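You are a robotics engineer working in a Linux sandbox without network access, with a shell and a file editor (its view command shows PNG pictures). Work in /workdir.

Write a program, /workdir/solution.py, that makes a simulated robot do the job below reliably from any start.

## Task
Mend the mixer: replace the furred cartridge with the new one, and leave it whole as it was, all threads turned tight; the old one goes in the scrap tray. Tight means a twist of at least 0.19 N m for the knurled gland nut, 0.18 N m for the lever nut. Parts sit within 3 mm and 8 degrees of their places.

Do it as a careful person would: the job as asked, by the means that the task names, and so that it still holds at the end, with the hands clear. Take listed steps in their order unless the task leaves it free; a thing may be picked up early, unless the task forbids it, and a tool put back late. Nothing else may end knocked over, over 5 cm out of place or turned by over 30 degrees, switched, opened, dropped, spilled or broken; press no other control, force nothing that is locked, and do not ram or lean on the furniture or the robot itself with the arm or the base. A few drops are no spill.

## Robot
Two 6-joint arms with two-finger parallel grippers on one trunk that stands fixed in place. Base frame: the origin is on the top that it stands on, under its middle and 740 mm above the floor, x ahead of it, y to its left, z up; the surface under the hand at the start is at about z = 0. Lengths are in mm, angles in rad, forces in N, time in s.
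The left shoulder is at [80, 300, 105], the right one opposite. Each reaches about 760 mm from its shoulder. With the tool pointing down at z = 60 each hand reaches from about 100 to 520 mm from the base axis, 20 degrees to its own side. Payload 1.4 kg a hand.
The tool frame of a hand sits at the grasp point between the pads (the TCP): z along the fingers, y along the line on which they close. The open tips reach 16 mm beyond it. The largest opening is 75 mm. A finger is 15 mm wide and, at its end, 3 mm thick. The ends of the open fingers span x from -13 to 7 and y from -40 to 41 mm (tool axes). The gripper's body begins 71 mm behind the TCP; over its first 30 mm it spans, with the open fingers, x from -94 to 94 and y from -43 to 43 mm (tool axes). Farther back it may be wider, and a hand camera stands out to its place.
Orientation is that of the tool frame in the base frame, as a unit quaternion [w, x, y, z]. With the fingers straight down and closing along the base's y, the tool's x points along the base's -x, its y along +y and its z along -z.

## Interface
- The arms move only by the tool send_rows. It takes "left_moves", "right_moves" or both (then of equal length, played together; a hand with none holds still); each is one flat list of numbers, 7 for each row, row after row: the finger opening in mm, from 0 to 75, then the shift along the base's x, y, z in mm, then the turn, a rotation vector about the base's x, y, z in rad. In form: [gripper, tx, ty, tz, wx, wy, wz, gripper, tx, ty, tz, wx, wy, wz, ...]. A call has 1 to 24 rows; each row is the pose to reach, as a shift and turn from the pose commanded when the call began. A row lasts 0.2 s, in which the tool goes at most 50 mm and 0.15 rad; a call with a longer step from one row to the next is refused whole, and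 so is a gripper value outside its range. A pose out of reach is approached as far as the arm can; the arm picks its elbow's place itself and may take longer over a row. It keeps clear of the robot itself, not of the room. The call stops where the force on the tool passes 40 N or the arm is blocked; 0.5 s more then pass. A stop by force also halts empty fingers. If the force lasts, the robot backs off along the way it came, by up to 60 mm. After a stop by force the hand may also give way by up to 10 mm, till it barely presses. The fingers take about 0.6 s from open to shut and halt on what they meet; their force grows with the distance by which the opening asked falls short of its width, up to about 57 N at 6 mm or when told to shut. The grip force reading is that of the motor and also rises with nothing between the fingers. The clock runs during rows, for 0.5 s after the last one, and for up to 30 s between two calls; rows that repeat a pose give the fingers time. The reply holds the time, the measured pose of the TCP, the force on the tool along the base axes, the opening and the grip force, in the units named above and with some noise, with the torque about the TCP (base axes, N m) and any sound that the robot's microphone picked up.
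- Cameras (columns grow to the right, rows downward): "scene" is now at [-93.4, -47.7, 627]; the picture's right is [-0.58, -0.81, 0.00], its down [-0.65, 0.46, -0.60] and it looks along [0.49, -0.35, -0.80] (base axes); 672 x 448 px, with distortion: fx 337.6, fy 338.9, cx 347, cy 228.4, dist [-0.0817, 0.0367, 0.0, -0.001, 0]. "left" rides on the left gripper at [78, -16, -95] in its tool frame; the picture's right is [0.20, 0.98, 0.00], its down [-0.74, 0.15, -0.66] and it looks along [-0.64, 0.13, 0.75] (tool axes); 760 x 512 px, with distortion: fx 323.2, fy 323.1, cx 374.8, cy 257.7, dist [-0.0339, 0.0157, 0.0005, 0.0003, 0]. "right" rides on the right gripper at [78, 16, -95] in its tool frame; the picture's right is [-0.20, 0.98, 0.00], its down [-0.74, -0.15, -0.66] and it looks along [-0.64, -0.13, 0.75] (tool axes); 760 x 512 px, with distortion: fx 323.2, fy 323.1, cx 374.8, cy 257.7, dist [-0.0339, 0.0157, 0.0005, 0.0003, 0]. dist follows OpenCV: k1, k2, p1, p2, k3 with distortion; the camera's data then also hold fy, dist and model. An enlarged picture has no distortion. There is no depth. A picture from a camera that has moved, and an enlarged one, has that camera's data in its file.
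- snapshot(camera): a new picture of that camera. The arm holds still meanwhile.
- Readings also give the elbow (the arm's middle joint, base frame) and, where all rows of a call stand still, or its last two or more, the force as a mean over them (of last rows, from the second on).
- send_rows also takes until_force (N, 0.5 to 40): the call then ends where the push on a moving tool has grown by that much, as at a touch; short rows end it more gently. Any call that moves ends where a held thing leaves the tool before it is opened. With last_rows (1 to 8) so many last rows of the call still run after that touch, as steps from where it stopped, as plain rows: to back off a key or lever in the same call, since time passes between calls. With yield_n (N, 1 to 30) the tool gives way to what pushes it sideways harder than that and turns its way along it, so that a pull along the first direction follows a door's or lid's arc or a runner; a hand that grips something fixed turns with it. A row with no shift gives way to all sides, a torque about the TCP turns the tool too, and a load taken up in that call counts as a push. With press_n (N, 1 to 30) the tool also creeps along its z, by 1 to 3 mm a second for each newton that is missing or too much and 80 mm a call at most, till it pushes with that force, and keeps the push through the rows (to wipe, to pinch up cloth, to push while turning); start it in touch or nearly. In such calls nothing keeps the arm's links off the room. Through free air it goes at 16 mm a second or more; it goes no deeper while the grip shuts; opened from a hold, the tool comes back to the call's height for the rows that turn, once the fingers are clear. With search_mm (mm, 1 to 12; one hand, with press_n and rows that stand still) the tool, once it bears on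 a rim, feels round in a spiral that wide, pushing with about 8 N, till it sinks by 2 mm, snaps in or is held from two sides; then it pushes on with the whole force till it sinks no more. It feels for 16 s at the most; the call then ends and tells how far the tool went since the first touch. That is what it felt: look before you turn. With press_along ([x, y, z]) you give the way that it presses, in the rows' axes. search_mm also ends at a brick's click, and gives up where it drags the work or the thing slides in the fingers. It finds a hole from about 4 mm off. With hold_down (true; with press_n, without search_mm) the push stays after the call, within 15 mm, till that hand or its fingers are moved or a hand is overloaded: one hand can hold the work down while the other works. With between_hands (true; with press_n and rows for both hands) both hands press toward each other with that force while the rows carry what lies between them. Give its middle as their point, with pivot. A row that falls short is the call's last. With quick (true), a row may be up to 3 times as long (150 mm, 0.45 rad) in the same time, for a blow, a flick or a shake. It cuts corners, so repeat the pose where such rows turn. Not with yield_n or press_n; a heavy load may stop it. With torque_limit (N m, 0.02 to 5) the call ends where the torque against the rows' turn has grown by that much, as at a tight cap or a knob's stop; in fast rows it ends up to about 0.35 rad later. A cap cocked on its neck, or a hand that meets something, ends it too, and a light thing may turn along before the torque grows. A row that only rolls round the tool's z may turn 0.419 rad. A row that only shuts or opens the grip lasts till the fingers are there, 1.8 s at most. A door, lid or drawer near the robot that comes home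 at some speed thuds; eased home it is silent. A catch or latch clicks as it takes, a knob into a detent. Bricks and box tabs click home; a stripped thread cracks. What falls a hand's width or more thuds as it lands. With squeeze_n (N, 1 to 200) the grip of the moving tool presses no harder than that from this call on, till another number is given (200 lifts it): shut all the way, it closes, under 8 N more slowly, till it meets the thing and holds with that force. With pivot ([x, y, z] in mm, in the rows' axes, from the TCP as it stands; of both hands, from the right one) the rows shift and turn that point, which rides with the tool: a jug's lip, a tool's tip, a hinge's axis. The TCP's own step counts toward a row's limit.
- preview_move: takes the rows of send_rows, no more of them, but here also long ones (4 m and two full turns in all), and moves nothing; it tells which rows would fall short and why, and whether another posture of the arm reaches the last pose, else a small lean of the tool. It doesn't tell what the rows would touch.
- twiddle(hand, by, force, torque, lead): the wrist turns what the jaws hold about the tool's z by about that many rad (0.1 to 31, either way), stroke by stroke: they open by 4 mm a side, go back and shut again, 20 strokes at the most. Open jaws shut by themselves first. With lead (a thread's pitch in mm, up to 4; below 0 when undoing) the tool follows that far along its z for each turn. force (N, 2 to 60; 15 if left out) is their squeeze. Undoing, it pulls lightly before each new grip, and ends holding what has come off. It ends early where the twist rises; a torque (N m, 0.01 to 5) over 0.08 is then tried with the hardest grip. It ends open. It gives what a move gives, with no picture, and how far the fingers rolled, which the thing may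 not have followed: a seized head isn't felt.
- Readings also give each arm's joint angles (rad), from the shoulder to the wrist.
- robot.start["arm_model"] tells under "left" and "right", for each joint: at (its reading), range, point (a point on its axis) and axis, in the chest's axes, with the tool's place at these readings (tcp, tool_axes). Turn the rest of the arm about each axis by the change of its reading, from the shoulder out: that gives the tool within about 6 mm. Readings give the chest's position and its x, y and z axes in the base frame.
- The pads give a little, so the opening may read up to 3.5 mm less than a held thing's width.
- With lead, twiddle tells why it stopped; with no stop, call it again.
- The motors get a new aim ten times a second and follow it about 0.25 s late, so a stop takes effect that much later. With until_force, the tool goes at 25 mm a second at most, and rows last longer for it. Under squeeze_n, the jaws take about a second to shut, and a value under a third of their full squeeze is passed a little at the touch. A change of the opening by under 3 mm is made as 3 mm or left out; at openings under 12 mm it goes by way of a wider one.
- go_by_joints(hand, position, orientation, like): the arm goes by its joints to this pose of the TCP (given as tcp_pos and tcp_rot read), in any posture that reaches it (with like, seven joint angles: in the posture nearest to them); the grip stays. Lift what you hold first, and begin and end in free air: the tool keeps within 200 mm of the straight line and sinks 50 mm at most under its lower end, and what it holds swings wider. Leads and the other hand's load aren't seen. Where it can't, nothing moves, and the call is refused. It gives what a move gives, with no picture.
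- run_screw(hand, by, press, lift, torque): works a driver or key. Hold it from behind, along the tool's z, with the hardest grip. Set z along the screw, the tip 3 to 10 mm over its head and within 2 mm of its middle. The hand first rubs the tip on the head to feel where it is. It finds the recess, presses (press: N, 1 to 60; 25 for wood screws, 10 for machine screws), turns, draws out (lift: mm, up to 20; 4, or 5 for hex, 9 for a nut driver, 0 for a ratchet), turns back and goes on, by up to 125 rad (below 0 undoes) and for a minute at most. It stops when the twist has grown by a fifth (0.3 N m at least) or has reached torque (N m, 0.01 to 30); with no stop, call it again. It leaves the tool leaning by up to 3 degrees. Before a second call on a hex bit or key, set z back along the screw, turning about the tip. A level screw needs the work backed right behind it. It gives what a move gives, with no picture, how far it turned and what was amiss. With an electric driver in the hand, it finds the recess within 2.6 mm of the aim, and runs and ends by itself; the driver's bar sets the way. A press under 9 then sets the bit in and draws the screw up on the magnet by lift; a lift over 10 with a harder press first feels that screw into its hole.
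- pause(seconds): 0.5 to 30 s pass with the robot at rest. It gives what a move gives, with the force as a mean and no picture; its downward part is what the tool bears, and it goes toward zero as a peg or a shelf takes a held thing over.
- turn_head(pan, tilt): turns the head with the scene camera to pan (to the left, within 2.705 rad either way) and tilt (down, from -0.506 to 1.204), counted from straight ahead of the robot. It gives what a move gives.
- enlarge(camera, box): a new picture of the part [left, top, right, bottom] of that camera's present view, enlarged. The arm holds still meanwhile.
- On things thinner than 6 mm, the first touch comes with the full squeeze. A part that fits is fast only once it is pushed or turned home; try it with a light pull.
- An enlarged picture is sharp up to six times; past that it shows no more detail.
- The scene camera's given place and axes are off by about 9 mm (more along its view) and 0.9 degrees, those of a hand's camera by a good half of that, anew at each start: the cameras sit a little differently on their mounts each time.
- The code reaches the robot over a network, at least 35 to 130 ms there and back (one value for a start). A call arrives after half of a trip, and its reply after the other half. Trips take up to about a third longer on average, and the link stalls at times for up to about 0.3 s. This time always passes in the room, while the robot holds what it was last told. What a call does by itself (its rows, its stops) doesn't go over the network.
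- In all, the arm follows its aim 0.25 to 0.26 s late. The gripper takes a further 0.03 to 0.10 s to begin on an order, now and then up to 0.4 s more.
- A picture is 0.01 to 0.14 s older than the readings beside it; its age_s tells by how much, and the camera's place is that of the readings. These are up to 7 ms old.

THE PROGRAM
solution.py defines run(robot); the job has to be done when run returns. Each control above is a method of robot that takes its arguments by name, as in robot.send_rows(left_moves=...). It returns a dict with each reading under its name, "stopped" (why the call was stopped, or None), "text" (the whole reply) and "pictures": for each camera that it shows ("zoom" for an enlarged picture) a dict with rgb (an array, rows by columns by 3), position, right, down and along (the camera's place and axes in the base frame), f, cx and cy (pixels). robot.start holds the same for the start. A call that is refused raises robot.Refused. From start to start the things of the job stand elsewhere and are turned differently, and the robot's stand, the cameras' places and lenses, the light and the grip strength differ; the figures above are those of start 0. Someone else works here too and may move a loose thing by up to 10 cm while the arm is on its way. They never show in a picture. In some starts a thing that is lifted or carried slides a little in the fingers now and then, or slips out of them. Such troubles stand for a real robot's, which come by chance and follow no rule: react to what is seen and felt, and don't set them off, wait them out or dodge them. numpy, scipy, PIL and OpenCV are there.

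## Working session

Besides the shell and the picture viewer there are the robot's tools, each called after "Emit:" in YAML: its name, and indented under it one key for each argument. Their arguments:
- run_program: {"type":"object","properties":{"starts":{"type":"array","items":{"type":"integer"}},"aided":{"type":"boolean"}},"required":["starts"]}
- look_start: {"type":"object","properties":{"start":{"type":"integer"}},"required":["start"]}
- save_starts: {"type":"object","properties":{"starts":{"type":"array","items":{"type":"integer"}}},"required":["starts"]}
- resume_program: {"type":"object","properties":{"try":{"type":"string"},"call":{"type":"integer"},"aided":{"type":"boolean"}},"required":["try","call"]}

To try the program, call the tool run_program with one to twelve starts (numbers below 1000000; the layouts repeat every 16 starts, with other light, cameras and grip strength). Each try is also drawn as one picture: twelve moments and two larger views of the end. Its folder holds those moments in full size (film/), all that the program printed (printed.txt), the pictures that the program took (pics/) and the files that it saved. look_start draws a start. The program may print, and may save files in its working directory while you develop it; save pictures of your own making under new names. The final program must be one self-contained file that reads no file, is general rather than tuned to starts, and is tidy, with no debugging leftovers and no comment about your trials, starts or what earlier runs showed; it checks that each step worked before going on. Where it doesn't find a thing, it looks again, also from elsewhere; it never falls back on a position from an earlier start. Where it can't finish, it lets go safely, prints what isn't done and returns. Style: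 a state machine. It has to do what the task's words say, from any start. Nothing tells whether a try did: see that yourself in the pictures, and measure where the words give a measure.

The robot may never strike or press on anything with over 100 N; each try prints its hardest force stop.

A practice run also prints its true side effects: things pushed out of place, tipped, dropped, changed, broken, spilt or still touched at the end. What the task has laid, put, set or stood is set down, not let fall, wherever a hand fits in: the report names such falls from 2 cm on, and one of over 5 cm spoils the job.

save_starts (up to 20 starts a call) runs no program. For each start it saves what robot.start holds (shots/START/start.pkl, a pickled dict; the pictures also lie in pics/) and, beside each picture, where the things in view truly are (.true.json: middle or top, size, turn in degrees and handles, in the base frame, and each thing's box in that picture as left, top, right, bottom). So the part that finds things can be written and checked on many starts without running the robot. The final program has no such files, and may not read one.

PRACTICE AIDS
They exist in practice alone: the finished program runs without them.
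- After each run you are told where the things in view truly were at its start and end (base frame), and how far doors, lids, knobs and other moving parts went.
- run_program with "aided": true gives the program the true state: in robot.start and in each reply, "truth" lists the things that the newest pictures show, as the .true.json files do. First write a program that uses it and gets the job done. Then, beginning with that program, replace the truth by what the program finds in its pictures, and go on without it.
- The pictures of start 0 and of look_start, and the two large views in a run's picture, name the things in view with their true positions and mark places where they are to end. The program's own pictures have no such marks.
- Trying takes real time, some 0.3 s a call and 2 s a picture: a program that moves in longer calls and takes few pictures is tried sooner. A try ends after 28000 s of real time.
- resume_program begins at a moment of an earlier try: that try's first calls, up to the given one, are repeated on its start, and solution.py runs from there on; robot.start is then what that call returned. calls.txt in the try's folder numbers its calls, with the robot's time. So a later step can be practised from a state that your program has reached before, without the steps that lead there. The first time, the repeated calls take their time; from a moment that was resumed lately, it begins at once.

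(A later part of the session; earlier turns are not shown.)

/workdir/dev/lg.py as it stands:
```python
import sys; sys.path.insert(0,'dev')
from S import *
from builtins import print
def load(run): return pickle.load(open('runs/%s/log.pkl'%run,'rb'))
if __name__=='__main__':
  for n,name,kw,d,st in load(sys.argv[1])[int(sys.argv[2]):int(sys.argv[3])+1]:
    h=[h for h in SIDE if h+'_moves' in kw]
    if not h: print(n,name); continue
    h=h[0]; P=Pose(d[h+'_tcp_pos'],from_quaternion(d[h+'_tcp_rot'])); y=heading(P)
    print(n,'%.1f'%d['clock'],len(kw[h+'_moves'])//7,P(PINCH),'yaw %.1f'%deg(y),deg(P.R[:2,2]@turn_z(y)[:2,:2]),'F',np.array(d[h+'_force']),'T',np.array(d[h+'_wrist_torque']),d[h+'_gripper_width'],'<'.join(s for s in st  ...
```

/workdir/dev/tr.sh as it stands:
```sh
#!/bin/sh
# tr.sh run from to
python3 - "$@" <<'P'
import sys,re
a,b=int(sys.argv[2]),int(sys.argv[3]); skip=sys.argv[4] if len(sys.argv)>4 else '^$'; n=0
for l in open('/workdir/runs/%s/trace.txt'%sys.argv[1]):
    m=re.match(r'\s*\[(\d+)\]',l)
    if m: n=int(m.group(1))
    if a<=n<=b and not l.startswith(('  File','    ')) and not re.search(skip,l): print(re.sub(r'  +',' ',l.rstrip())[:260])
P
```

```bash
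        arm, part = self.arm, self.held
        shifts = np.vstack([np.zeros((2, 3)), circle(0.9, 0, 4), circle(1.8, 0, 5)])
        for attempt, (shift, twist) in enumerate(zip(shifts, itertools.cycle((0, 0, 0.05, -0.05)))):
            arm.slide(self.hold_over(seat, gate + 4), 8)
            if attempt or gate == part.gates[0]:
                self.see_board()
                self.check_hold()
            tool = self.hold_over(seat.moved(np.r_[shift, 0, 0, twist * (part.period > 0)]), 0)
            arm.settle(tool.raised(gate + 3), 0.4)
            arm.rise(tool.p[2] + gate - 5 - arm.pose().p[2], 3)
            print('gate', gate, attempt, '%.1f' % (arm.pose().p[2] - tool.p[2]), arm.pose().minus(tool) * [1, 1, 0, 57, 57, 57], arm.force)
            if arm.pose().p[2] < tool.p[2] + gate - 2:
                return
        raise Trouble(f'the {part.name} does not go on')

    def press_home(self, seat):
        """Presses the held part down, harder by steps, till it is at its seat; the lever needs a firm push."""
        arm, tool = self.arm, self.hold_over(seat, 0)
        for push in np.arange(0, 33, 4):
            arm.slide(tool.raised(-2), 5, push=-push)
            print('press', push, '%.1f' % (arm.pose().p[2] - tool.p[2]), arm.pose().minus(tool) * [1, 1, 0, 57, 57, 57], arm.force)
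            if arm.pose().p[2] < tool.p[2] + 1.0 and push >= self.held.push:
                break

    def set_down(self, place):
        """Lowers the held part from above a place till it stands, and lets go."""
        arm, part = self.arm, self.held
        arm.slide(self.hold_over(place, 32), 20)
        self.check_hold()
        tool = self.hold_over(place, 0)
        arm.slide(tool.raised(6), 8)
        for depth in (3, 7, 11):
            arm.slide(tool.raised(-depth), 4)
            if arm.pose().p[2] > tool.p[2] - depth + 2.5:
                break
        standing_at = upright(self.held_pose())
        standing_at.p[2] = np.clip(standing_at.p[2], place.p[2] - 6, place.p[2] + 6)
        self.give_over(standing_at @ part.rest)
        self.let_go(part)
        self.back_off(part)
E
cat > src/j_job.py <<'E'


# ---------------------------------------------------------------- the job

TIGHT = 0.32         # N m, beyond the wrist's own friction
MOST_TROUBLES = 14


class Job(Hands):
    """The state machine. Each state is a method that returns the next one.

    `chores` are states that are due before all else. The top part is `askew` if it has to come off again;
    the held part is `fumbled` if it has to be put down and gripped anew; a `lost` part has slipped away.
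    """

    def __init__(self, robot):
        super().__init__(robot)
        self.chores = [self.find_mixer, self.make_way, self.calibrate, self.survey]
        self.scrapped = self.askew = self.fumbled = False
        self.lost = None

    def run(self):
        state, troubles = self.decide, 0
        while state:
            try:
                state = state()
            except Trouble as trouble:
                print(f'{state.__name__}: {trouble}')
                troubles += 1
                state = self.recover if troubles < MOST_TROUBLES else self.give_up

    def decide(self):
        """Chooses the next state from where the parts are."""
        if self.chores:
            return self.chores[0]
        if self.held is self.old and not self.fumbled:
            return self.scrap
        if self.held:
            return self.fit if self.scrapped and not self.fumbled else self.park
        if self.lost:
            return self.hunt
        if self.undoing() or (self.stack and not self.stack[-1].tight):
            return self.take_hold
        return self.finish if self.scrapped and self.stack == self.wanted else self.fetch

    def undoing(self):
        return self.askew or self.old in self.stack

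    def chore_done(self):
        self.chores.pop(0)
        return self.decide

    # States that prepare.

    def find_mixer(self):
        for pan in None, 0.0, -0.6, 0.6:
            view = self.look_at_scene(pan=pan)
            board = board_in_scene(view, self.mixer)
            if board:
                break
        else:
            raise Trouble('the mixer was not found')
        self.mixer.pose = board = sharpen_board(self.look_at_scene(board(BOARD_CORNERS)), board)
        for part in self.stack:
            part.pose = board.raised(part.seat)
        self.spot([view], self.leaflet, 0.3, 7.0, board.yaw + np.arange(-0.7, 0.7, 0.03))
        self.spot([view], self.tray, 0.4, 5.0)
        self.spot([view], self.new, 0.2, 4.0, [0])
        self.spot([view], self.bottle, 0.2, 6.0)
        self.arm = min(self.arms, key=self.awkwardness)
        return self.chore_done

    def make_way(self):
        """Folds the idle arm away."""
        idle = next(arm for arm in self.arms if arm is not self.arm)

        def merit(tool):
            return min(self.room.clearance(idle, [tool], 75), 60) + 0.3 * min(np.linalg.norm(tool.p - self.mixer.pose.p), 420)

        yaws = SIDE[idle.hand] * np.arange(0, 1.7, 0.2)
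        tool = max((hand_at(arm_base(idle.hand) + turn_z(yaw) @ vec(215, 0, 200), yaw, -0.25) for yaw in yaws), key=merit)
        idle.follow(self.room.route(idle, idle.reach(tool), 75))
        self.room.things.append(fixture('idle arm', Balls(idle.balls() + [0, 0, 0, 15])))
        return self.chore_done

    def calibrate(self):
        """Learns where the hand truly is from its fingers, the board and the lever nut, seen from several sides."""
        arm, nut, fingers, views = self.arm, self.stack[-1], False, 0
        stands = (0, 185), (-0.8, 172), (-1.5, 162), (0, 160), (0.8, 172), (1.5, 162)
        for _ in self.visit(self.vantage(self.mixer.pose.p, height, 100, roll) for roll, height in stands):
            fingers = fingers or arm.see_fingers()
            view = arm.look()
            if self.see_board(view):
                views += 1
                seen = standing(view, nut, nut.pose, (), 5.0)
                if nut.is_borne_out(view, seen):
                    arm.see_point(view, seen.pose(UP * nut.hold), nut.pose(UP * nut.hold))
        if not fingers or views < 2:
            raise Trouble('the hand camera could not be calibrated')
        shift = arm.error[6:9] * [1, 1, 0]
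        arm.error[6:9] -= shift
        for thing in self.mixer, self.tray, self.leaflet, self.bottle, *self.parts:
            thing.pose = thing.pose and thing.pose.moved(-shift)
        return self.chore_done

    def survey(self):
        """Looks over the table for the tray, the new cartridge and free places."""
        close, far = [], []
        for asides, pan in ((-0.3, 0.6, 1.5), None), ((2.1, 1.05), -0.9), ((0.15, -1.1), 0.9):
            close += [self.arm.look() for _ in self.visit(map(self.lookout, asides))]
            far.append(self.look_at_scene(pan=pan))
            for thing, least, step, yaws in (self.tray, 0.4, 4.0, None), (self.new, 0.2, 3.0, [0]), (self.bottle, 0.3, 5.0, None):
                if not self.spot(close, thing, least, step, yaws):
                    self.spot(far, thing, least, step, yaws)
            if close and self.tray.pose and self.new.pose:
                self.map_table(close + far)
                return self.chore_done
        raise Trouble('the scrap tray or the new cartridge was not found')

    # States that take the mixer apart.

    def take_hold(self):
        """Grips the top part of the mixer."""
        part = self.stack[-1]
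        self.approach(part, *self.choose_grasp(part, self.tray_places() if part is self.old else ()))
        self.close_on(part)
        if not part.pitch:
            return self.pull_off
        return self.undo if self.undoing() else self.tighten

    def undo(self):
        """Unscrews a nut in strokes, of which the last ends where the hand can rise; a light pull tells if it is free."""
        nut = self.stack[-1]
        middle, pitch = self.choose_grasp(nut)
        low, high = self.arc(nut, pitch, middle)
        nut.tight = False
        for _ in range(10):
            left = max(nut.wound + 1.2, 0) - (middle - self.facing(nut))
            strokes = np.ceil(left / max(high - low, 0.1))
            for _ in range(int(strokes)):
                self.screw(nut, high, -1.0)
                self.regrip(nut, high - left / strokes, pitch)
            self.screw(nut, middle, -1.0)
            if self.pull(nut, 6):
                return self.lift_clear
            self.regrip(nut, low, pitch)
        raise Trouble(f'the {nut.name} does not come off')

    def pull_off(self):
        part = self.stack[-1]
        if not self.pull(part, 34):
            raise Trouble(f'the {part.name} is stuck')
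        return self.lift_clear

    def lift_clear(self):
        part, self.askew = self.held, False
        clear = Pose(self.seat(part).p + UP * self.clear_height(part), upright(self.held_pose()).R)
        self.arm.slide(self.hold_over(clear, 0), 8)
        self.check_hold()
        self.withdraw(clear.p[2] + 4)
        if self.is_caught():
            raise Trouble(f'the {part.name} does not come clear')
        return self.decide

    def park(self):
        """Stands the held part on the mat, at a place that is seen to be free."""
        place = self.parking_place(self.held)
        self.travel(self.hold_over(place, SAFE))
        if not self.is_crowded(place.p):
            self.set_down(place)
            self.fumbled = False
        return self.decide

    def scrap(self):
        """Stands the furred cartridge in the tray."""
        self.find_tray()
        place = self.place_for(self.tray_places(), [self.tray])
        self.travel(self.hold_over(place, SAFE))
        self.see_tray()
        if np.abs(self.tray.pose.inverse()(place.p)[:2]).max() > 34:
            raise Trouble('the scrap tray is not where it was')
        self.chores.append(self.check_tray)
        self.set_down(place)
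        return self.decide

    def check_tray(self):
        self.scrapped = not self.held and self.tray_is_filled()
        self.lost = None if self.held or self.scrapped else self.old
        return self.chore_done

    # States that put it together.

    def fetch(self):
        """Takes up the part that is due from the table."""
        part = self.wanted[len(self.stack)] if self.scrapped else self.old
        self.locate(part)
        if self.is_crowded(part.pose.p):
            for other in self.near(part, 190):
                if other not in (self.mixer, self.old, *self.stack):
                    self.locate(other)
            self.locate(part)
        self.approach(part, *self.choose_grasp(part, [self.seat(part)] if self.scrapped else self.tray_places()))
        self.close_on(part)
        self.take_up(part)
        self.arm.rise(25)
        self.check_hold()
        return self.decide

    def fit(self):
        """Lowers the held part onto the mixer."""
        arm, part = self.arm, self.held
        seat = self.place_for([self.seat(part)], [self.mixer, *self.stack])
        self.travel(self.hold_over(seat, self.clear_height(part)))
        self.see_board()
        if not self.check_hold():
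            raise Trouble(f'the {part.name} has shifted in the fingers')
        arm.settle(self.hold_over(seat, self.clear_height(part)), 1.5, 3)
        for gate in part.gates:
            self.pass_gate(seat, gate)
        if part.pitch:
            arm.slide(self.hold_over(seat, 3 * part.pitch - 3), 4)
        else:
            self.press_home(seat)
        self.leave_on_mixer(Pose(np.r_[seat.p[:2], self.held_pose().p[2]], seat.R))
        if part.pitch:
            return self.start_thread
        self.chores.append(self.check_seat)
        self.let_go(part)
        self.back_off(part)
        return self.decide

    def start_thread(self):
        """Turns the nut back on its thread's start, so that the first stroke forward is a long one."""
        nut = self.stack[-1]
        self.screw(nut, self.arc(nut, pitch_of(self.arm.pose()), self.facing(nut))[1], -1.0, 0.0)
        nut.wound = 0.0
        return self.tighten

    def tighten(self):
        """Screws a nut on in steps that shorten as the twist grows."""
        arm, nut = self.arm, self.stack[-1]
        middle, pitch = self.choose_grasp(nut)
        low, high = self.arc(nut, pitch_of(arm.pose()), self.facing(nut))
        drag, twist, before = [0.06], 0.0, 0.0
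        while twist < TIGHT or before < 0.5 * TIGHT:
            if nut.wound > THREAD + 4 * np.pi:
                self.askew, nut.wound = True, 0.0
                raise Trouble(f'the {nut.name} does not get tight')
            step = np.clip(0.8 * (TIGHT - twist), 0.05, 0.25)
            if self.facing(nut) - step < low:
                low, high = self.arc(nut, pitch, middle)
                self.regrip(nut, high, pitch)
            self.screw(nut, self.facing(nut) - step, -2.0)
            before, twist = twist, arm.torque[2] - np.median(drag)
            print('%.2f:%.2f:%.1f' % (nut.wound, arm.torque[2], arm.pinch()[2] - nut.hold - nut.seat), end=' ')
            if twist < 0.1:
                drag.append(arm.torque[2])
        if nut.wound < THREAD - 2 * np.pi:
            self.askew = True
            raise Trouble(f'the {nut.name} jams before it is home')
        nut.tight = True
        self.chores.append(self.check_seat)
        self.let_go(nut)
        self.swing(nut, middle, pitch)
        self.back_off(nut)
        return self.decide

    def check_seat(self):
        """Sees from above that the top part sits at its height, and where the spindle stands."""
        part = self.stack[-1]
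        self.see_board()
        view = self.arm.look(self.mixer.pose(drum(34, part.seat, max(TOP, part.seat + part.height), 8)))
        seen = standing(view, part, part.pose, self.near(part), 3.0, 0.07)
        spindle = standing(view, self.new, self.new.pose, self.near(self.new), 2.5, 0.07)
        if spindle.edges > 0.6 and abs(spindle.pose.p[2] - self.new.seat) < 2.5:
            self.new.pose = upright(spindle.pose)
        print('seat', part.name, seen.pose.minus(self.mixer.pose.raised(part.seat)) * [1, 1, 1, 57, 57, 57], '%.2f' % seen.edges,
              'spindle', spindle.pose.minus(self.mixer.pose.raised(34)) * [1, 1, 1, 57, 57, 57], '%.2f' % spindle.edges)
        if seen.edges > 0.5:
            part.pose = upright(seen.pose)
        self.chore_done()
        if part.pose.p[2] > part.seat + 2.5:
            self.askew = True
            raise Trouble(f'the {part.name} is not home')
        return self.decide

    def finish(self):
        next(self.visit(map(self.lookout, (0.5, 1.0, -0.5, 0.0))), None)
        print('The mixer is mended.')

    # States for when a step has not worked.

    def recover(self):
        """Takes the strain off the hand and draws it back; a part that is caught on the mixer is left there."""
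        arm = self.arm
        if not arm:
            return self.decide
        arm.bear()
        if self.held and arm.is_empty():
            self.lost = self.held
            self.give_over(self.held_pose())
        elif self.fumbled and self.is_caught():
            self.askew = True
            self.leave_on_mixer(upright(self.held_pose()))
        self.fumbled = bool(self.held)
        if not self.held:
            arm.grip(max(arm.opening, arm.width + 18))
        self.withdraw(TOP + 22 if apart(arm.pinch(), self.mixer.pose.p) < 60 else SAFE)
        if self.is_caught():
            raise Trouble(f'the {self.held.name} is caught on the mixer')
        if arm.adrift:
            arm.resume_aim()
        return self.decide

    def hunt(self):
        """Looks for a part that has slipped out of the fingers: on the mixer, in the tray or on the table."""
        part = self.lost
        if apart(part.pose.p, self.mixer.pose.p) < 30 and self.find_on_mixer(part):
            self.stack.append(part)
            self.askew, part.wound = True, 0.0
        elif part is self.old and self.tray_is_filled():
            self.scrapped, part.pose = True, self.tray_places()[0]
        else:
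            part.pose = Pose(self.floor_under(part.pose.p), turn_z(part.pose.yaw)) @ part.rest
            if not self.look_up(part):
                self.search(part, np.arange(0, 2 * np.pi, 0.06))
        self.lost = None
        return self.decide

    def give_up(self):
        """Lets go safely and tells what is left to do."""
        for step in self.recover, self.put_by, self.recover:
            try:
                step()
            except Trouble as trouble:
                print(f'give_up: {trouble}')
        left = ['the furred cartridge is not in the tray'] * (not self.scrapped)
        left += [f'the {part.name} is not fitted' for part in self.wanted if part not in self.stack]
        left += [f'the {part.name} is not tight' for part in self.stack if not part.tight]
        left += [f'the {part.name} is not home' for part in self.stack[-1:] if self.askew]
        print('Not done:', '; '.join(left) or 'the hand is not known to be clear')

    def put_by(self):
        """Parks the part that is still held, if any."""
        while self.held:
            self.park()
E
python3 - <<'E'
p='/workdir/src/i_hands.py'; s=open(p).read()
s=s.replace('''    def let_go(self, part):''','''    def leave_on_mixer(self, pose):
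        part = self.held
        self.give_over(pose)
        self.stack.append(part)
        part.wound, part.tight = 0.0, not part.pitch

    def is_caught(self):
        """Whether the held part is on the mixer still."""
        if not self.held:
            return False
        over = self.held_pose().p - self.seat(self.held).p
        return apart(over, 0) < 10 and over[2] < self.clear_height(self.held) - 9

    def let_go(self, part):''')
open(p,'w').write(s)

p='/workdir/src/a_geom.py'; s=open(p).read()
s=s.replace('''def wrap(angle''','''def apart(a, b):
    """The level distance between points."""
    return np.linalg.norm((a - b)[..., :2], axis=-1)


def wrap(angle''')
open(p,'w').write(s)

p='/workdir/src/b_vision.py'; s=open(p).read()
s=s.replace('''        hull = cv2.convexHull(np.clip(self.pixels(points), -8000''','''        if ((points - self.pose.p) @ self.pose.R[:, 2]).max() < 0:
            return
        hull = cv2.convexHull(np.clip(self.pixels(points), -8000''')
s=s.replace('''def is_dot(c):
    return is_red(c) | is_blue(c)


''','')
open(p,'w').write(s)

p='/workdir/src/d_arm.py'; s=open(p).read()
s+='''
    def is_empty(self):
        """Whether the fingers, told to shut, have nothing between them."""
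        return self.width < 3.5
'''
open(p,'w').write(s)

p='/workdir/src/e_room.py'; s=open(p).read()
s=s.replace('''def fixture(name, solid, at=(0, 0, 0)):
    thing = Thing(name, [solid])''','''def fixture(name, *solids, at=(0, 0, 0)):
    thing = Thing(name, solids)''')
s=s.replace('''        self.things = [self.table, self.post] + [fixture('foot', Drum(60, 0, 130), arm_base(hand)) for hand in SIDE]''','''        self.things = [self.table, self.post]
        self.things += [fixture('foot', Drum(60, 0, 130), Box((-42, 42), (-105, 105), (0, 8)), at=arm_base(hand)) for hand in SIDE]''')
open(p,'w').write(s)

p='/workdir/src/f_sight.py'; s=open(p).read()
old=s[s.index('def rib_evidence'):s.index('def standing')]
s=s.replace(old,'''def ribs_lie_crosswise(view, pose):
    """Whether the shading of the side that faces the camera shows a cartridge to be a quarter turn from this pose."""
    eye, across = pose.inverse()(view.pose.p), np.linspace(-1, 1, 25)
    quarter = round(np.arctan2(eye[1], eye[0]) / (np.pi / 2))
    angles = quarter * np.pi / 2 + 0.24 * across
    strip = np.stack(np.broadcast_arrays(18.2 * np.cos(angles), 18.2 * np.sin(angles), np.arange(7.0, 21)[:, None]), -1)
    pixels = view.pixels(pose(strip))
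    colours = view.colours(pixels)
    if (view.shows(pixels) & (colours[..., 2] > 1.15 * colours[..., 0])).mean() < 0.9:
        return False
    shade = gaussian_filter1d(np.log(colours + 20).mean(0), 1, axis=0, mode='nearest')
    relief = shade - np.vander(across, 3) @ np.polyfit(across, shade, 2)
    print('ribs %.3f' % np.sqrt(np.mean(relief ** 2)), quarter)
    return (np.sqrt(np.mean(relief ** 2)) > 0.02) != quarter % 2


''')
s=s.replace('''def square_of_shifts(reach, step, axes=np.eye(3)[:2]):
    ticks = np.arange(-reach, reach + step / 2, step)
    return block(ticks, ticks, (0,))[:, :2] @ axes
''','''def square_of_shifts(reach, step):
    ticks = np.arange(-reach, reach + step / 2, step)
    return block(ticks, ticks, (0,))


def distinct(poses, gap):
    """These poses without the ones that lie near an earlier one."""
    kept = []
    for pose in poses:
        kept += [pose] * all(apart(pose.p, other.p) > gap for other in kept)
    return kept


def spacing(mask):
    """How far each of the table's cells is from the nearest one outside the mask."""
    return CELL * cv2.distanceTransform(mask.astype(np.uint8), cv2.DIST_L2, 5)
''')
s=s.replace('''looking about

''','''looking about

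CELL = 6.0           # spacing of the map of the table


''')
s=s.replace("mixer.scan([view], vec(300, 0), 520, 5.0, count=1)[0]","mixer.scan([view], vec(300, 0), 520, 5.0)")
open(p,'w').write(s)

p='/workdir/src/c_things.py'; s=open(p).read()
old=s[s.index('    def yaws(self'):s.index('    def sweep(self')]
s=s.replace(old,'''    def twins(self):
        """The turns after which the thing fits its place again; a round thing is given none."""
        return (0, np.pi) if self.period == np.pi else (0,)

    def scan(self, views, middle, radius, step, yaws=None):
        """The best place on the table by colour alone: its score (-1 to 1) and the pose."""
        extent = apart(self.corners, 0).max()
        pad = int((extent + 40) / step)
        ticks = step * np.arange(-int(radius / step) - pad, int(radius / step) + pad + 1)
        grid = np.stack(np.meshgrid(ticks + middle[0], ticks + middle[1], 0.0, indexing='ij'), -1)[:, :, 0]
        size, maps = len(ticks) - 2 * pad, {}

        def votes(test, z):
            if (test, z) not in maps:
                total = weight = np.zeros(grid.shape[:2], np.float32)
                for view in views:
                    pixels = view.pixels(grid + UP * z)
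                    shown = view.shows(pixels)
                    total, weight = total + shown * (2 * test(view.colours(pixels)) - 1), weight + shown
                maps[test, z] = (total / np.maximum(weight, 1)).astype(np.float32)
            return maps[test, z]

        best, best_yaw = np.full((size, size), -2.0, np.float32), np.zeros((size, size))
        for yaw in np.arange(0, self.period + 1e-6, 1.2 * step / extent) if yaws is None else yaws:
            shares = np.zeros((len(self.marks), size, size), np.float32)
            for share, (test, points) in zip(shares, self.marks):
                for x, y, z in points @ turn_z(yaw).T:
                    i, j = pad + round(x / step), pad + round(y / step)
                    share += votes(test, round(z))[i:i + size, j:j + size] / len(points)
            score = 0.7 * shares.mean(0) + 0.3 * shares.min(0)
            best_yaw[score > best] = yaw
            best = np.maximum(best, score)
        best = cv2.GaussianBlur(best, (0, 0), 0.7)
        k = np.unravel_index(best.argmax(), best.shape)
        return best[k], Pose(grid[pad:-pad, pad:-pad][k], turn_z(best_yaw[k]))

''')
s=s.replace("        width = blur * np.median([view.pixels_per_mm(pose.p) for pose in poses])\n","        if not poses:\n            return []\n        width = blur * np.median([view.pixels_per_mm(pose.p) for pose in poses])\n")
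old=s[s.index("                return Sighting(pose, 0.0, 0)"):s.index("THREAD = ")]
s=s.replace(old,'''                return Sighting(pose, 0.0)
            fit = Fit(view, lambda x, p: view.pixels(pose.moved(x)(p)), [outline], spread, some, scale, x)
            x = fit.x
        return Sighting(pose.moved(x), fit.share[0] * min(fit.shown[0] / 40, 1))

    def is_borne_out(self, view, seen):
        """Whether a sighting is of this thing: by its edges and its first colour, or by clearer edges if it has none."""
        if not self.marks:
            return seen.edges > 0.62
        test, points = self.marks[0]
        pixels = view.pixels(seen.pose(points))
        shown = view.shows(pixels)
        return seen.edges > 0.45 and test(view.colours(pixels))[shown].sum() >= 0.3 * shown.sum()


Sighting = collections.namedtuple('Sighting', 'pose edges')
''')
old=s[s.index("class Part(Thing)"):s.index("def mixer_body")]
s=s.replace(old,'''class Part(Thing):
    """A part of the mixer. Its origin is the middle of its underside, which sits at the height `seat`.

    The fingertips take it at the height `hold`, where it is `width` wide. On its way to the seat it passes
    narrow places at the heights `gates` above the seat, and it may need a `push` to go home. A nut has a
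    thread of `pitch` mm, and is `wound` so many rad onto it. On the table it lies at the pose `rest`,
    and its yaw may be off by `swing`.
    """

    def __init__(self, name, solids, marks, seat, hold, width, weight, gates, squeeze, period=0.0, pitch=0.0, push=0.0):
        super().__init__(name, solids, marks, period)
        self.seat, self.hold, self.width, self.weight = seat, hold, width, weight
        self.gates, self.squeeze, self.pitch, self.push = gates, squeeze, pitch, push
        self.height, self.opening = self.corners[:, 2].max(), min(width + 20, 75)
        self.rest, self.swing = Pose(), 0.8 if period == np.pi else 0.2
        self.wound, self.tight = THREAD, True


def cartridge(name, colour):
    solids = [Drum(17.4, 0, 40, 0.5), Box((-1.5, 1.5), (-20, 20), (9, 22)), Drum(12, 40, 60, 0.5),
              Box((-5, 5), (-5, 5), (60, 78)), Drum(2.8, 78, 89, 0.8)]
    marks = [(is_white, circle(10, 54, 8)), (colour, np.vstack([circle(15, 37, 8), circle(8, 24, 4)])), (is_mat, circle(32, 50, 6))]
    return Part(name, solids, marks, seat=34, hold=50, width=24, weight=0.6, gates=(22, 13), squeeze=45, period=np.pi)


def ring(name, colour, radius, height, seat):
    return Part(name, [Drum(radius, 0, height, bore=13.3)], [(colour, circle((radius + 13.3) / 2, height - 1, 12))],
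                seat=seat, hold=height - 1.2, width=2 * radius, weight=0.1, gates=(94 - seat,), squeeze=20)


def lever():
    solids = [Box((-15, 15), (-15, 15), (0, 16), True), Box((-71, -15), (-7.4, 7.4), (3, 16), True),
              Box((-3.3, 3.3), (-3.3, 3.3), (15, 16), True), Dot(-60.5, 3.5, 16, 2.9), Dot(-60.5, -3.5, 16, 2.9)]
    top = np.vstack([block((-10, 10), (-10, 10), (16,)), block((-66, -54, -42, -30), (-4, 4), (16,))])
    part = Part('lever', solids, [(is_not_mat, top)],
                seat=100, hold=7.5, width=30, weight=0.6, gates=(23, 14), squeeze=60, period=2 * np.pi, push=20)
    part.rest = Pose().swung(vec(0, -0.052, 0), vec(-15, 0, 0))
    return part


def mixer_parts():
    """The parts from the bottom up, and then the new cartridge."""
    return [
        cartridge('furred cartridge', is_not_mat),
        ring('white ring', is_white, 17.5, 8, 74),
        Part('gland nut', [Drum(25, 0, 37, 1.5, 13)], [(is_brass, circle(19, 37, 12))],
             seat=48, hold=20, width=50, weight=1.0, gates=(34, 12), squeeze=60, pitch=1.5),
        ring('red ring', is_red, 16.8, 9, 85),
        Part('chrome sleeve', [Drum(28.5, 0, 58, 3.0, 8.5)], [], seat=40, hold=38, width=56.8, weight=0.8, gates=(45, 18), squeeze=40),
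        lever(),
        Part('lever nut', [Drum(12.9, 0, 16, 3.2)], [(is_dark, circle(8, 12, 8))],
             seat=116, hold=8.3, width=25.5, weight=0.1, gates=(7,), squeeze=60, pitch=1.0),
        cartridge('new cartridge', is_blue)]


''')
open(p,'w').write(s)
p='/workdir/src/a_geom.py'; s=open(p).read(); s=s.replace('import heapq','import collections\nimport heapq'); open(p,'w').write(s)
E
grep -n "grip 0\|slipped\|leaves\|left the" -r runs/02[57]_start*/trace.txt | grep -v "grip 0" | head; grep -h "TROUBLE" runs/02[57]_start*/trace.txt | cut -c1-200
```

```text
runs/025_start1/trace.txt:130:   [302] stopped in row 1 (left hand): the held thing left the tool; the commanded pose is now the measured one
runs/025_start1/trace.txt:131:[302] TROUBLE stopped in row 1 (left hand): the held thing left the tool; the commanded pose is now the  ['_run_code', 'take_hold', 'close_on', 'grip', 'send']
runs/025_start1/trace.txt:132:take_hold: stopped in row 1 (left hand): the held thing left the tool; the commanded pose is now the measured one
runs/025_start13/trace.txt:24:   [47] stopped in row 8 (right hand): the held thing left the tool; the commanded pose is now the measured one
runs/025_start13/trace.txt:25:[47] TROUBLE stopped in row 8 (right hand): the held thing left the tool; the commanded pose is now the ['_run_code', 'undo', 'screw', 'follow', 'send']
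runs/025_start13/trace.txt:26:undo: stopped in row 8 (right hand): the held thing left the tool; the commanded pose is now the measured one
runs/025_start13/trace.txt:86:   [165] stopped in row 2 (right hand): the held thing left the tool; the commanded pose is now the measured one
runs/025_start13/trace.txt:87:[165] TROUBLE stopped in row 2 (right hand): the held thing left the tool; the commanded pose is now the ['_run_module_as_main', '_run_code', 'recover', 'bear', 'send']
runs/025_start13/trace.txt:88:recover: stopped in row 2 (right hand): the held thing left the tool; the commanded pose is now the measured one
runs/025_start13/trace.txt:96:   [177] stopped in row 1 (right hand): the held thing left the tool; the commanded pose is now the measured one
[101] TROUBLE stopped in row 10 (left hand): the force on the tool passed its limit at 45 N (the reading ['park', 'set_down', 'travel', 'follow', 'send']
[162] TROUBLE stopped in row 21 (left hand): the force on the tool passed its limit at 43 N (the reading ['park', 'set_down', 'slide', 'follow', 'send']
[302] TROUBLE stopped in row 1 (left hand): the held thing left the tool; the commanded pose is now the  ['_run_code', 'take_hold', 'close_on', 'grip', 'send']
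[47] TROUBLE stopped in row 8 (right hand): the held thing left the tool; the commanded pose is now the ['_run_code', 'undo', 'screw', 'follow', 'send']
[164] TROUBLE the fingers missed the red ring ['_run_module_as_main', '_run_code', 'take_hold', 'close_on']
[165] TROUBLE stopped in row 2 (right hand): the held thing left the tool; the commanded pose is now the ['_run_module_as_main', '_run_code', 'recover', 'bear', 'send']
[177] TROUBLE stopped in row 1 (right hand): the held thing left the tool; the commanded pose is now the ['_run_code', 'take_hold', 'close_on', 'grip', 'send']
[383] TROUBLE stopped in row 19 (right hand): the held thing left the tool; the commanded pose is now th ['_run_code', 'start_thread', 'screw', 'follow', 'send']
[571] TROUBLE the chrome sleeve is not where it was ['_run_module_as_main', '_run_code', 'fetch', 'approach']
[582] TROUBLE the chrome sleeve is not where it was ['_run_module_as_main', '_run_code', 'fetch', 'approach']
[593] TROUBLE the chrome sleeve is not where it was ['_run_module_as_main', '_run_code', 'fetch', 'approach']
[518] TROUBLE the lever is not where it was ['_run_module_as_main', '_run_code', 'fetch', 'approach']
[471] TROUBLE the chrome sleeve is not where it was ['_run_module_as_main', '_run_code', 'fetch', 'approach']
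[480] TROUBLE the chrome sleeve is not where it was ['_run_module_as_main', '_run_code', 'fetch', 'approach']
[489] TROUBLE the chrome sleeve is not where it was ['_run_module_as_main', '_run_code', 'fetch', 'approach']
[498] TROUBLE the chrome sleeve is not where it was ['_run_module_as_main', '_run_code', 'fetch', 'approach']
[218] TROUBLE stopped in row 13 (right hand): the held thing left the tool; the commanded pose is now th ['park', 'set_down', 'travel', 'follow', 'send']
[221] TROUBLE the white ring is lost ['_run_module_as_main', '_run_code', 'hunt']
[224] TROUBLE the white ring is lost ['_run_module_as_main', '_run_code', 'hunt']
[227] TROUBLE the white ring is lost ['_run_module_as_main', '_run_code', 'hunt']
[308] TROUBLE the gland nut is not where it was ['_run_module_as_main', '_run_code', 'fetch', 'approach']
[468] TROUBLE the new cartridge does not go on ['_run_module_as_main', '_run_code', 'fit', 'pass_gate']
[596] TROUBLE the new cartridge does not go on ['_run_module_as_main', '_run_code', 'fit', 'pass_gate']
[711] TROUBLE the new cartridge does not go on ['_run_module_as_main', '_run_code', 'fit', 'pass_gate']
[826] TROUBLE the new cartridge does not go on ['_run_module_as_main', '_run_code', 'fit', 'pass_gate']
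[946] TROUBLE the new cartridge does not go on ['_run_module_as_main', '_run_code', 'fit', 'pass_gate']
[1067] TROUBLE the new cartridge does not go on ['_run_module_as_main', '_run_code', 'fit', 'pass_gate']
[373] TROUBLE the new cartridge does not go on ['_run_module_as_main', '_run_code', 'fit', 'pass_gate']
[13] TROUBLE the scrap tray or the new cartridge was not found ['_run_module_as_main', '_run_code', 'survey']
[16] TROUBLE the scrap tray or the new cartridge was not found ['_run_module_as_main', '_run_code', 'survey']
[19] TROUBLE the scrap tray or the new cartridge was not found ['_run_module_as_main', '_run_code', 'survey']
[22] TROUBLE the scrap tray or the new cartridge was not found ['_run_module_as_main', '_run_code', 'survey']
[25] TROUBLE the scrap tray or the new cartridge was not found ['_run_module_as_main', '_run_code', 'survey']
[28] TROUBLE the scrap tray or the new cartridge was not found ['_run_module_as_main', '_run_code', 'survey']
```

```bash
cd /workdir && r=$(grep -l "white ring is lost" runs/025*/trace.txt | xargs dirname | xargs basename); echo $r; python3 dev/lg.py $r 215 221 | cut -c1-220; dev/tr.sh $r 214 219 | cut -c1-600; grep -h "^tray\|tray [0-9]" runs/027*/trace.txt | cut -c1-50 | tr '\n' ' '
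```

```text
025_start5
215 398.0 4 [195.79  83.94  92.87] yaw 68.9 [11.33  2.98] F [-1.5 -4.2 -2.2] T [ 0.05 -0.01  0.01] 33.8 follow<slide<pull<pull_off<run<run
216 400.6 10 [197.78  82.56 145.58] yaw 68.8 [11.4   3.08] F [-2.1 -5.  -2.9] T [-0.01  0.02 -0.01] 33.8 follow<slide<lift_clear<run<run<<module>
217 enlarge
218 404.4 13 [124.41  12.66  32.34] yaw 64.6 [10.56  3.01] F [0.1 0.2 2.3] T [-0.01  0.06  0.03] 18.0 follow<travel<set_down<park<run<run
219 405.4 2 [124.79  12.55  32.34] yaw 64.5 [10.47  3.08] F [ 0.2  0.2 -0.1] T [-0.01  0.04  0.02] 0.0 bear<recover<run<run<<module><_run_code
220 406.4 1 [125.09  12.65  32.34] yaw 64.5 [10.47  3.08] F [0.  0.4 0.1] T [-0.03 -0.02  0.02] 18.0 grip<recover<run<run<<module>
221 408.7 8 [125.26  10.2   74.83] yaw 64.6 [10.22  3.1 ] F [ 0.5 -0.2 -2.3] T [0.02 0.01 0.02] 18.0 follow<slide<rise<withdraw<recover<run
 [214] grip 0 -> 33.8 [202.13 82.91 80.79] F [0.4 0.7 1. ] T [-0.01 -0.02 0. ]
[214] 397s == pull_off ['whi']
 [217] hold white ring moved [-0.48 -0.04 -0.31 0.01 -0.38 -0. ] e0.94 w33.8 TRUE d[ 0.47 -1.09 -1.53] yaw 0.0 tilt 0
[217] 401s == park white ring ['fur']
 [218] stopped in row 13 (right hand): the held thing left the tool; the commanded pose is now the measured one
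[218] TROUBLE stopped in row 13 (right hand): the held thing left the tool; the commanded pose is now th ['park', 'set_down', 'travel', 'follow', 'send']
park: stopped in row 13 (right hand): the held thing left the tool; the commanded pose is now the measured one
[218] 404s == recover white ring ['fur']
tray 0.76 [0. 3. 0.] tray 0.76 [0. 0. 0.] tray 0.67 [ 6. -3.  0.] tray 0.64 [ 6. -9.  0.] tray 0.77 [-3. -3.  0.] tray 0.81 [-9. -3.  0.] tray 0.74 [0. 0. 0.] tray 0.58 [ 30. -12.   0.] tray 0.75 [-6.  0.  0.] tray 0.69 [ 3. -6.  0.] 
```

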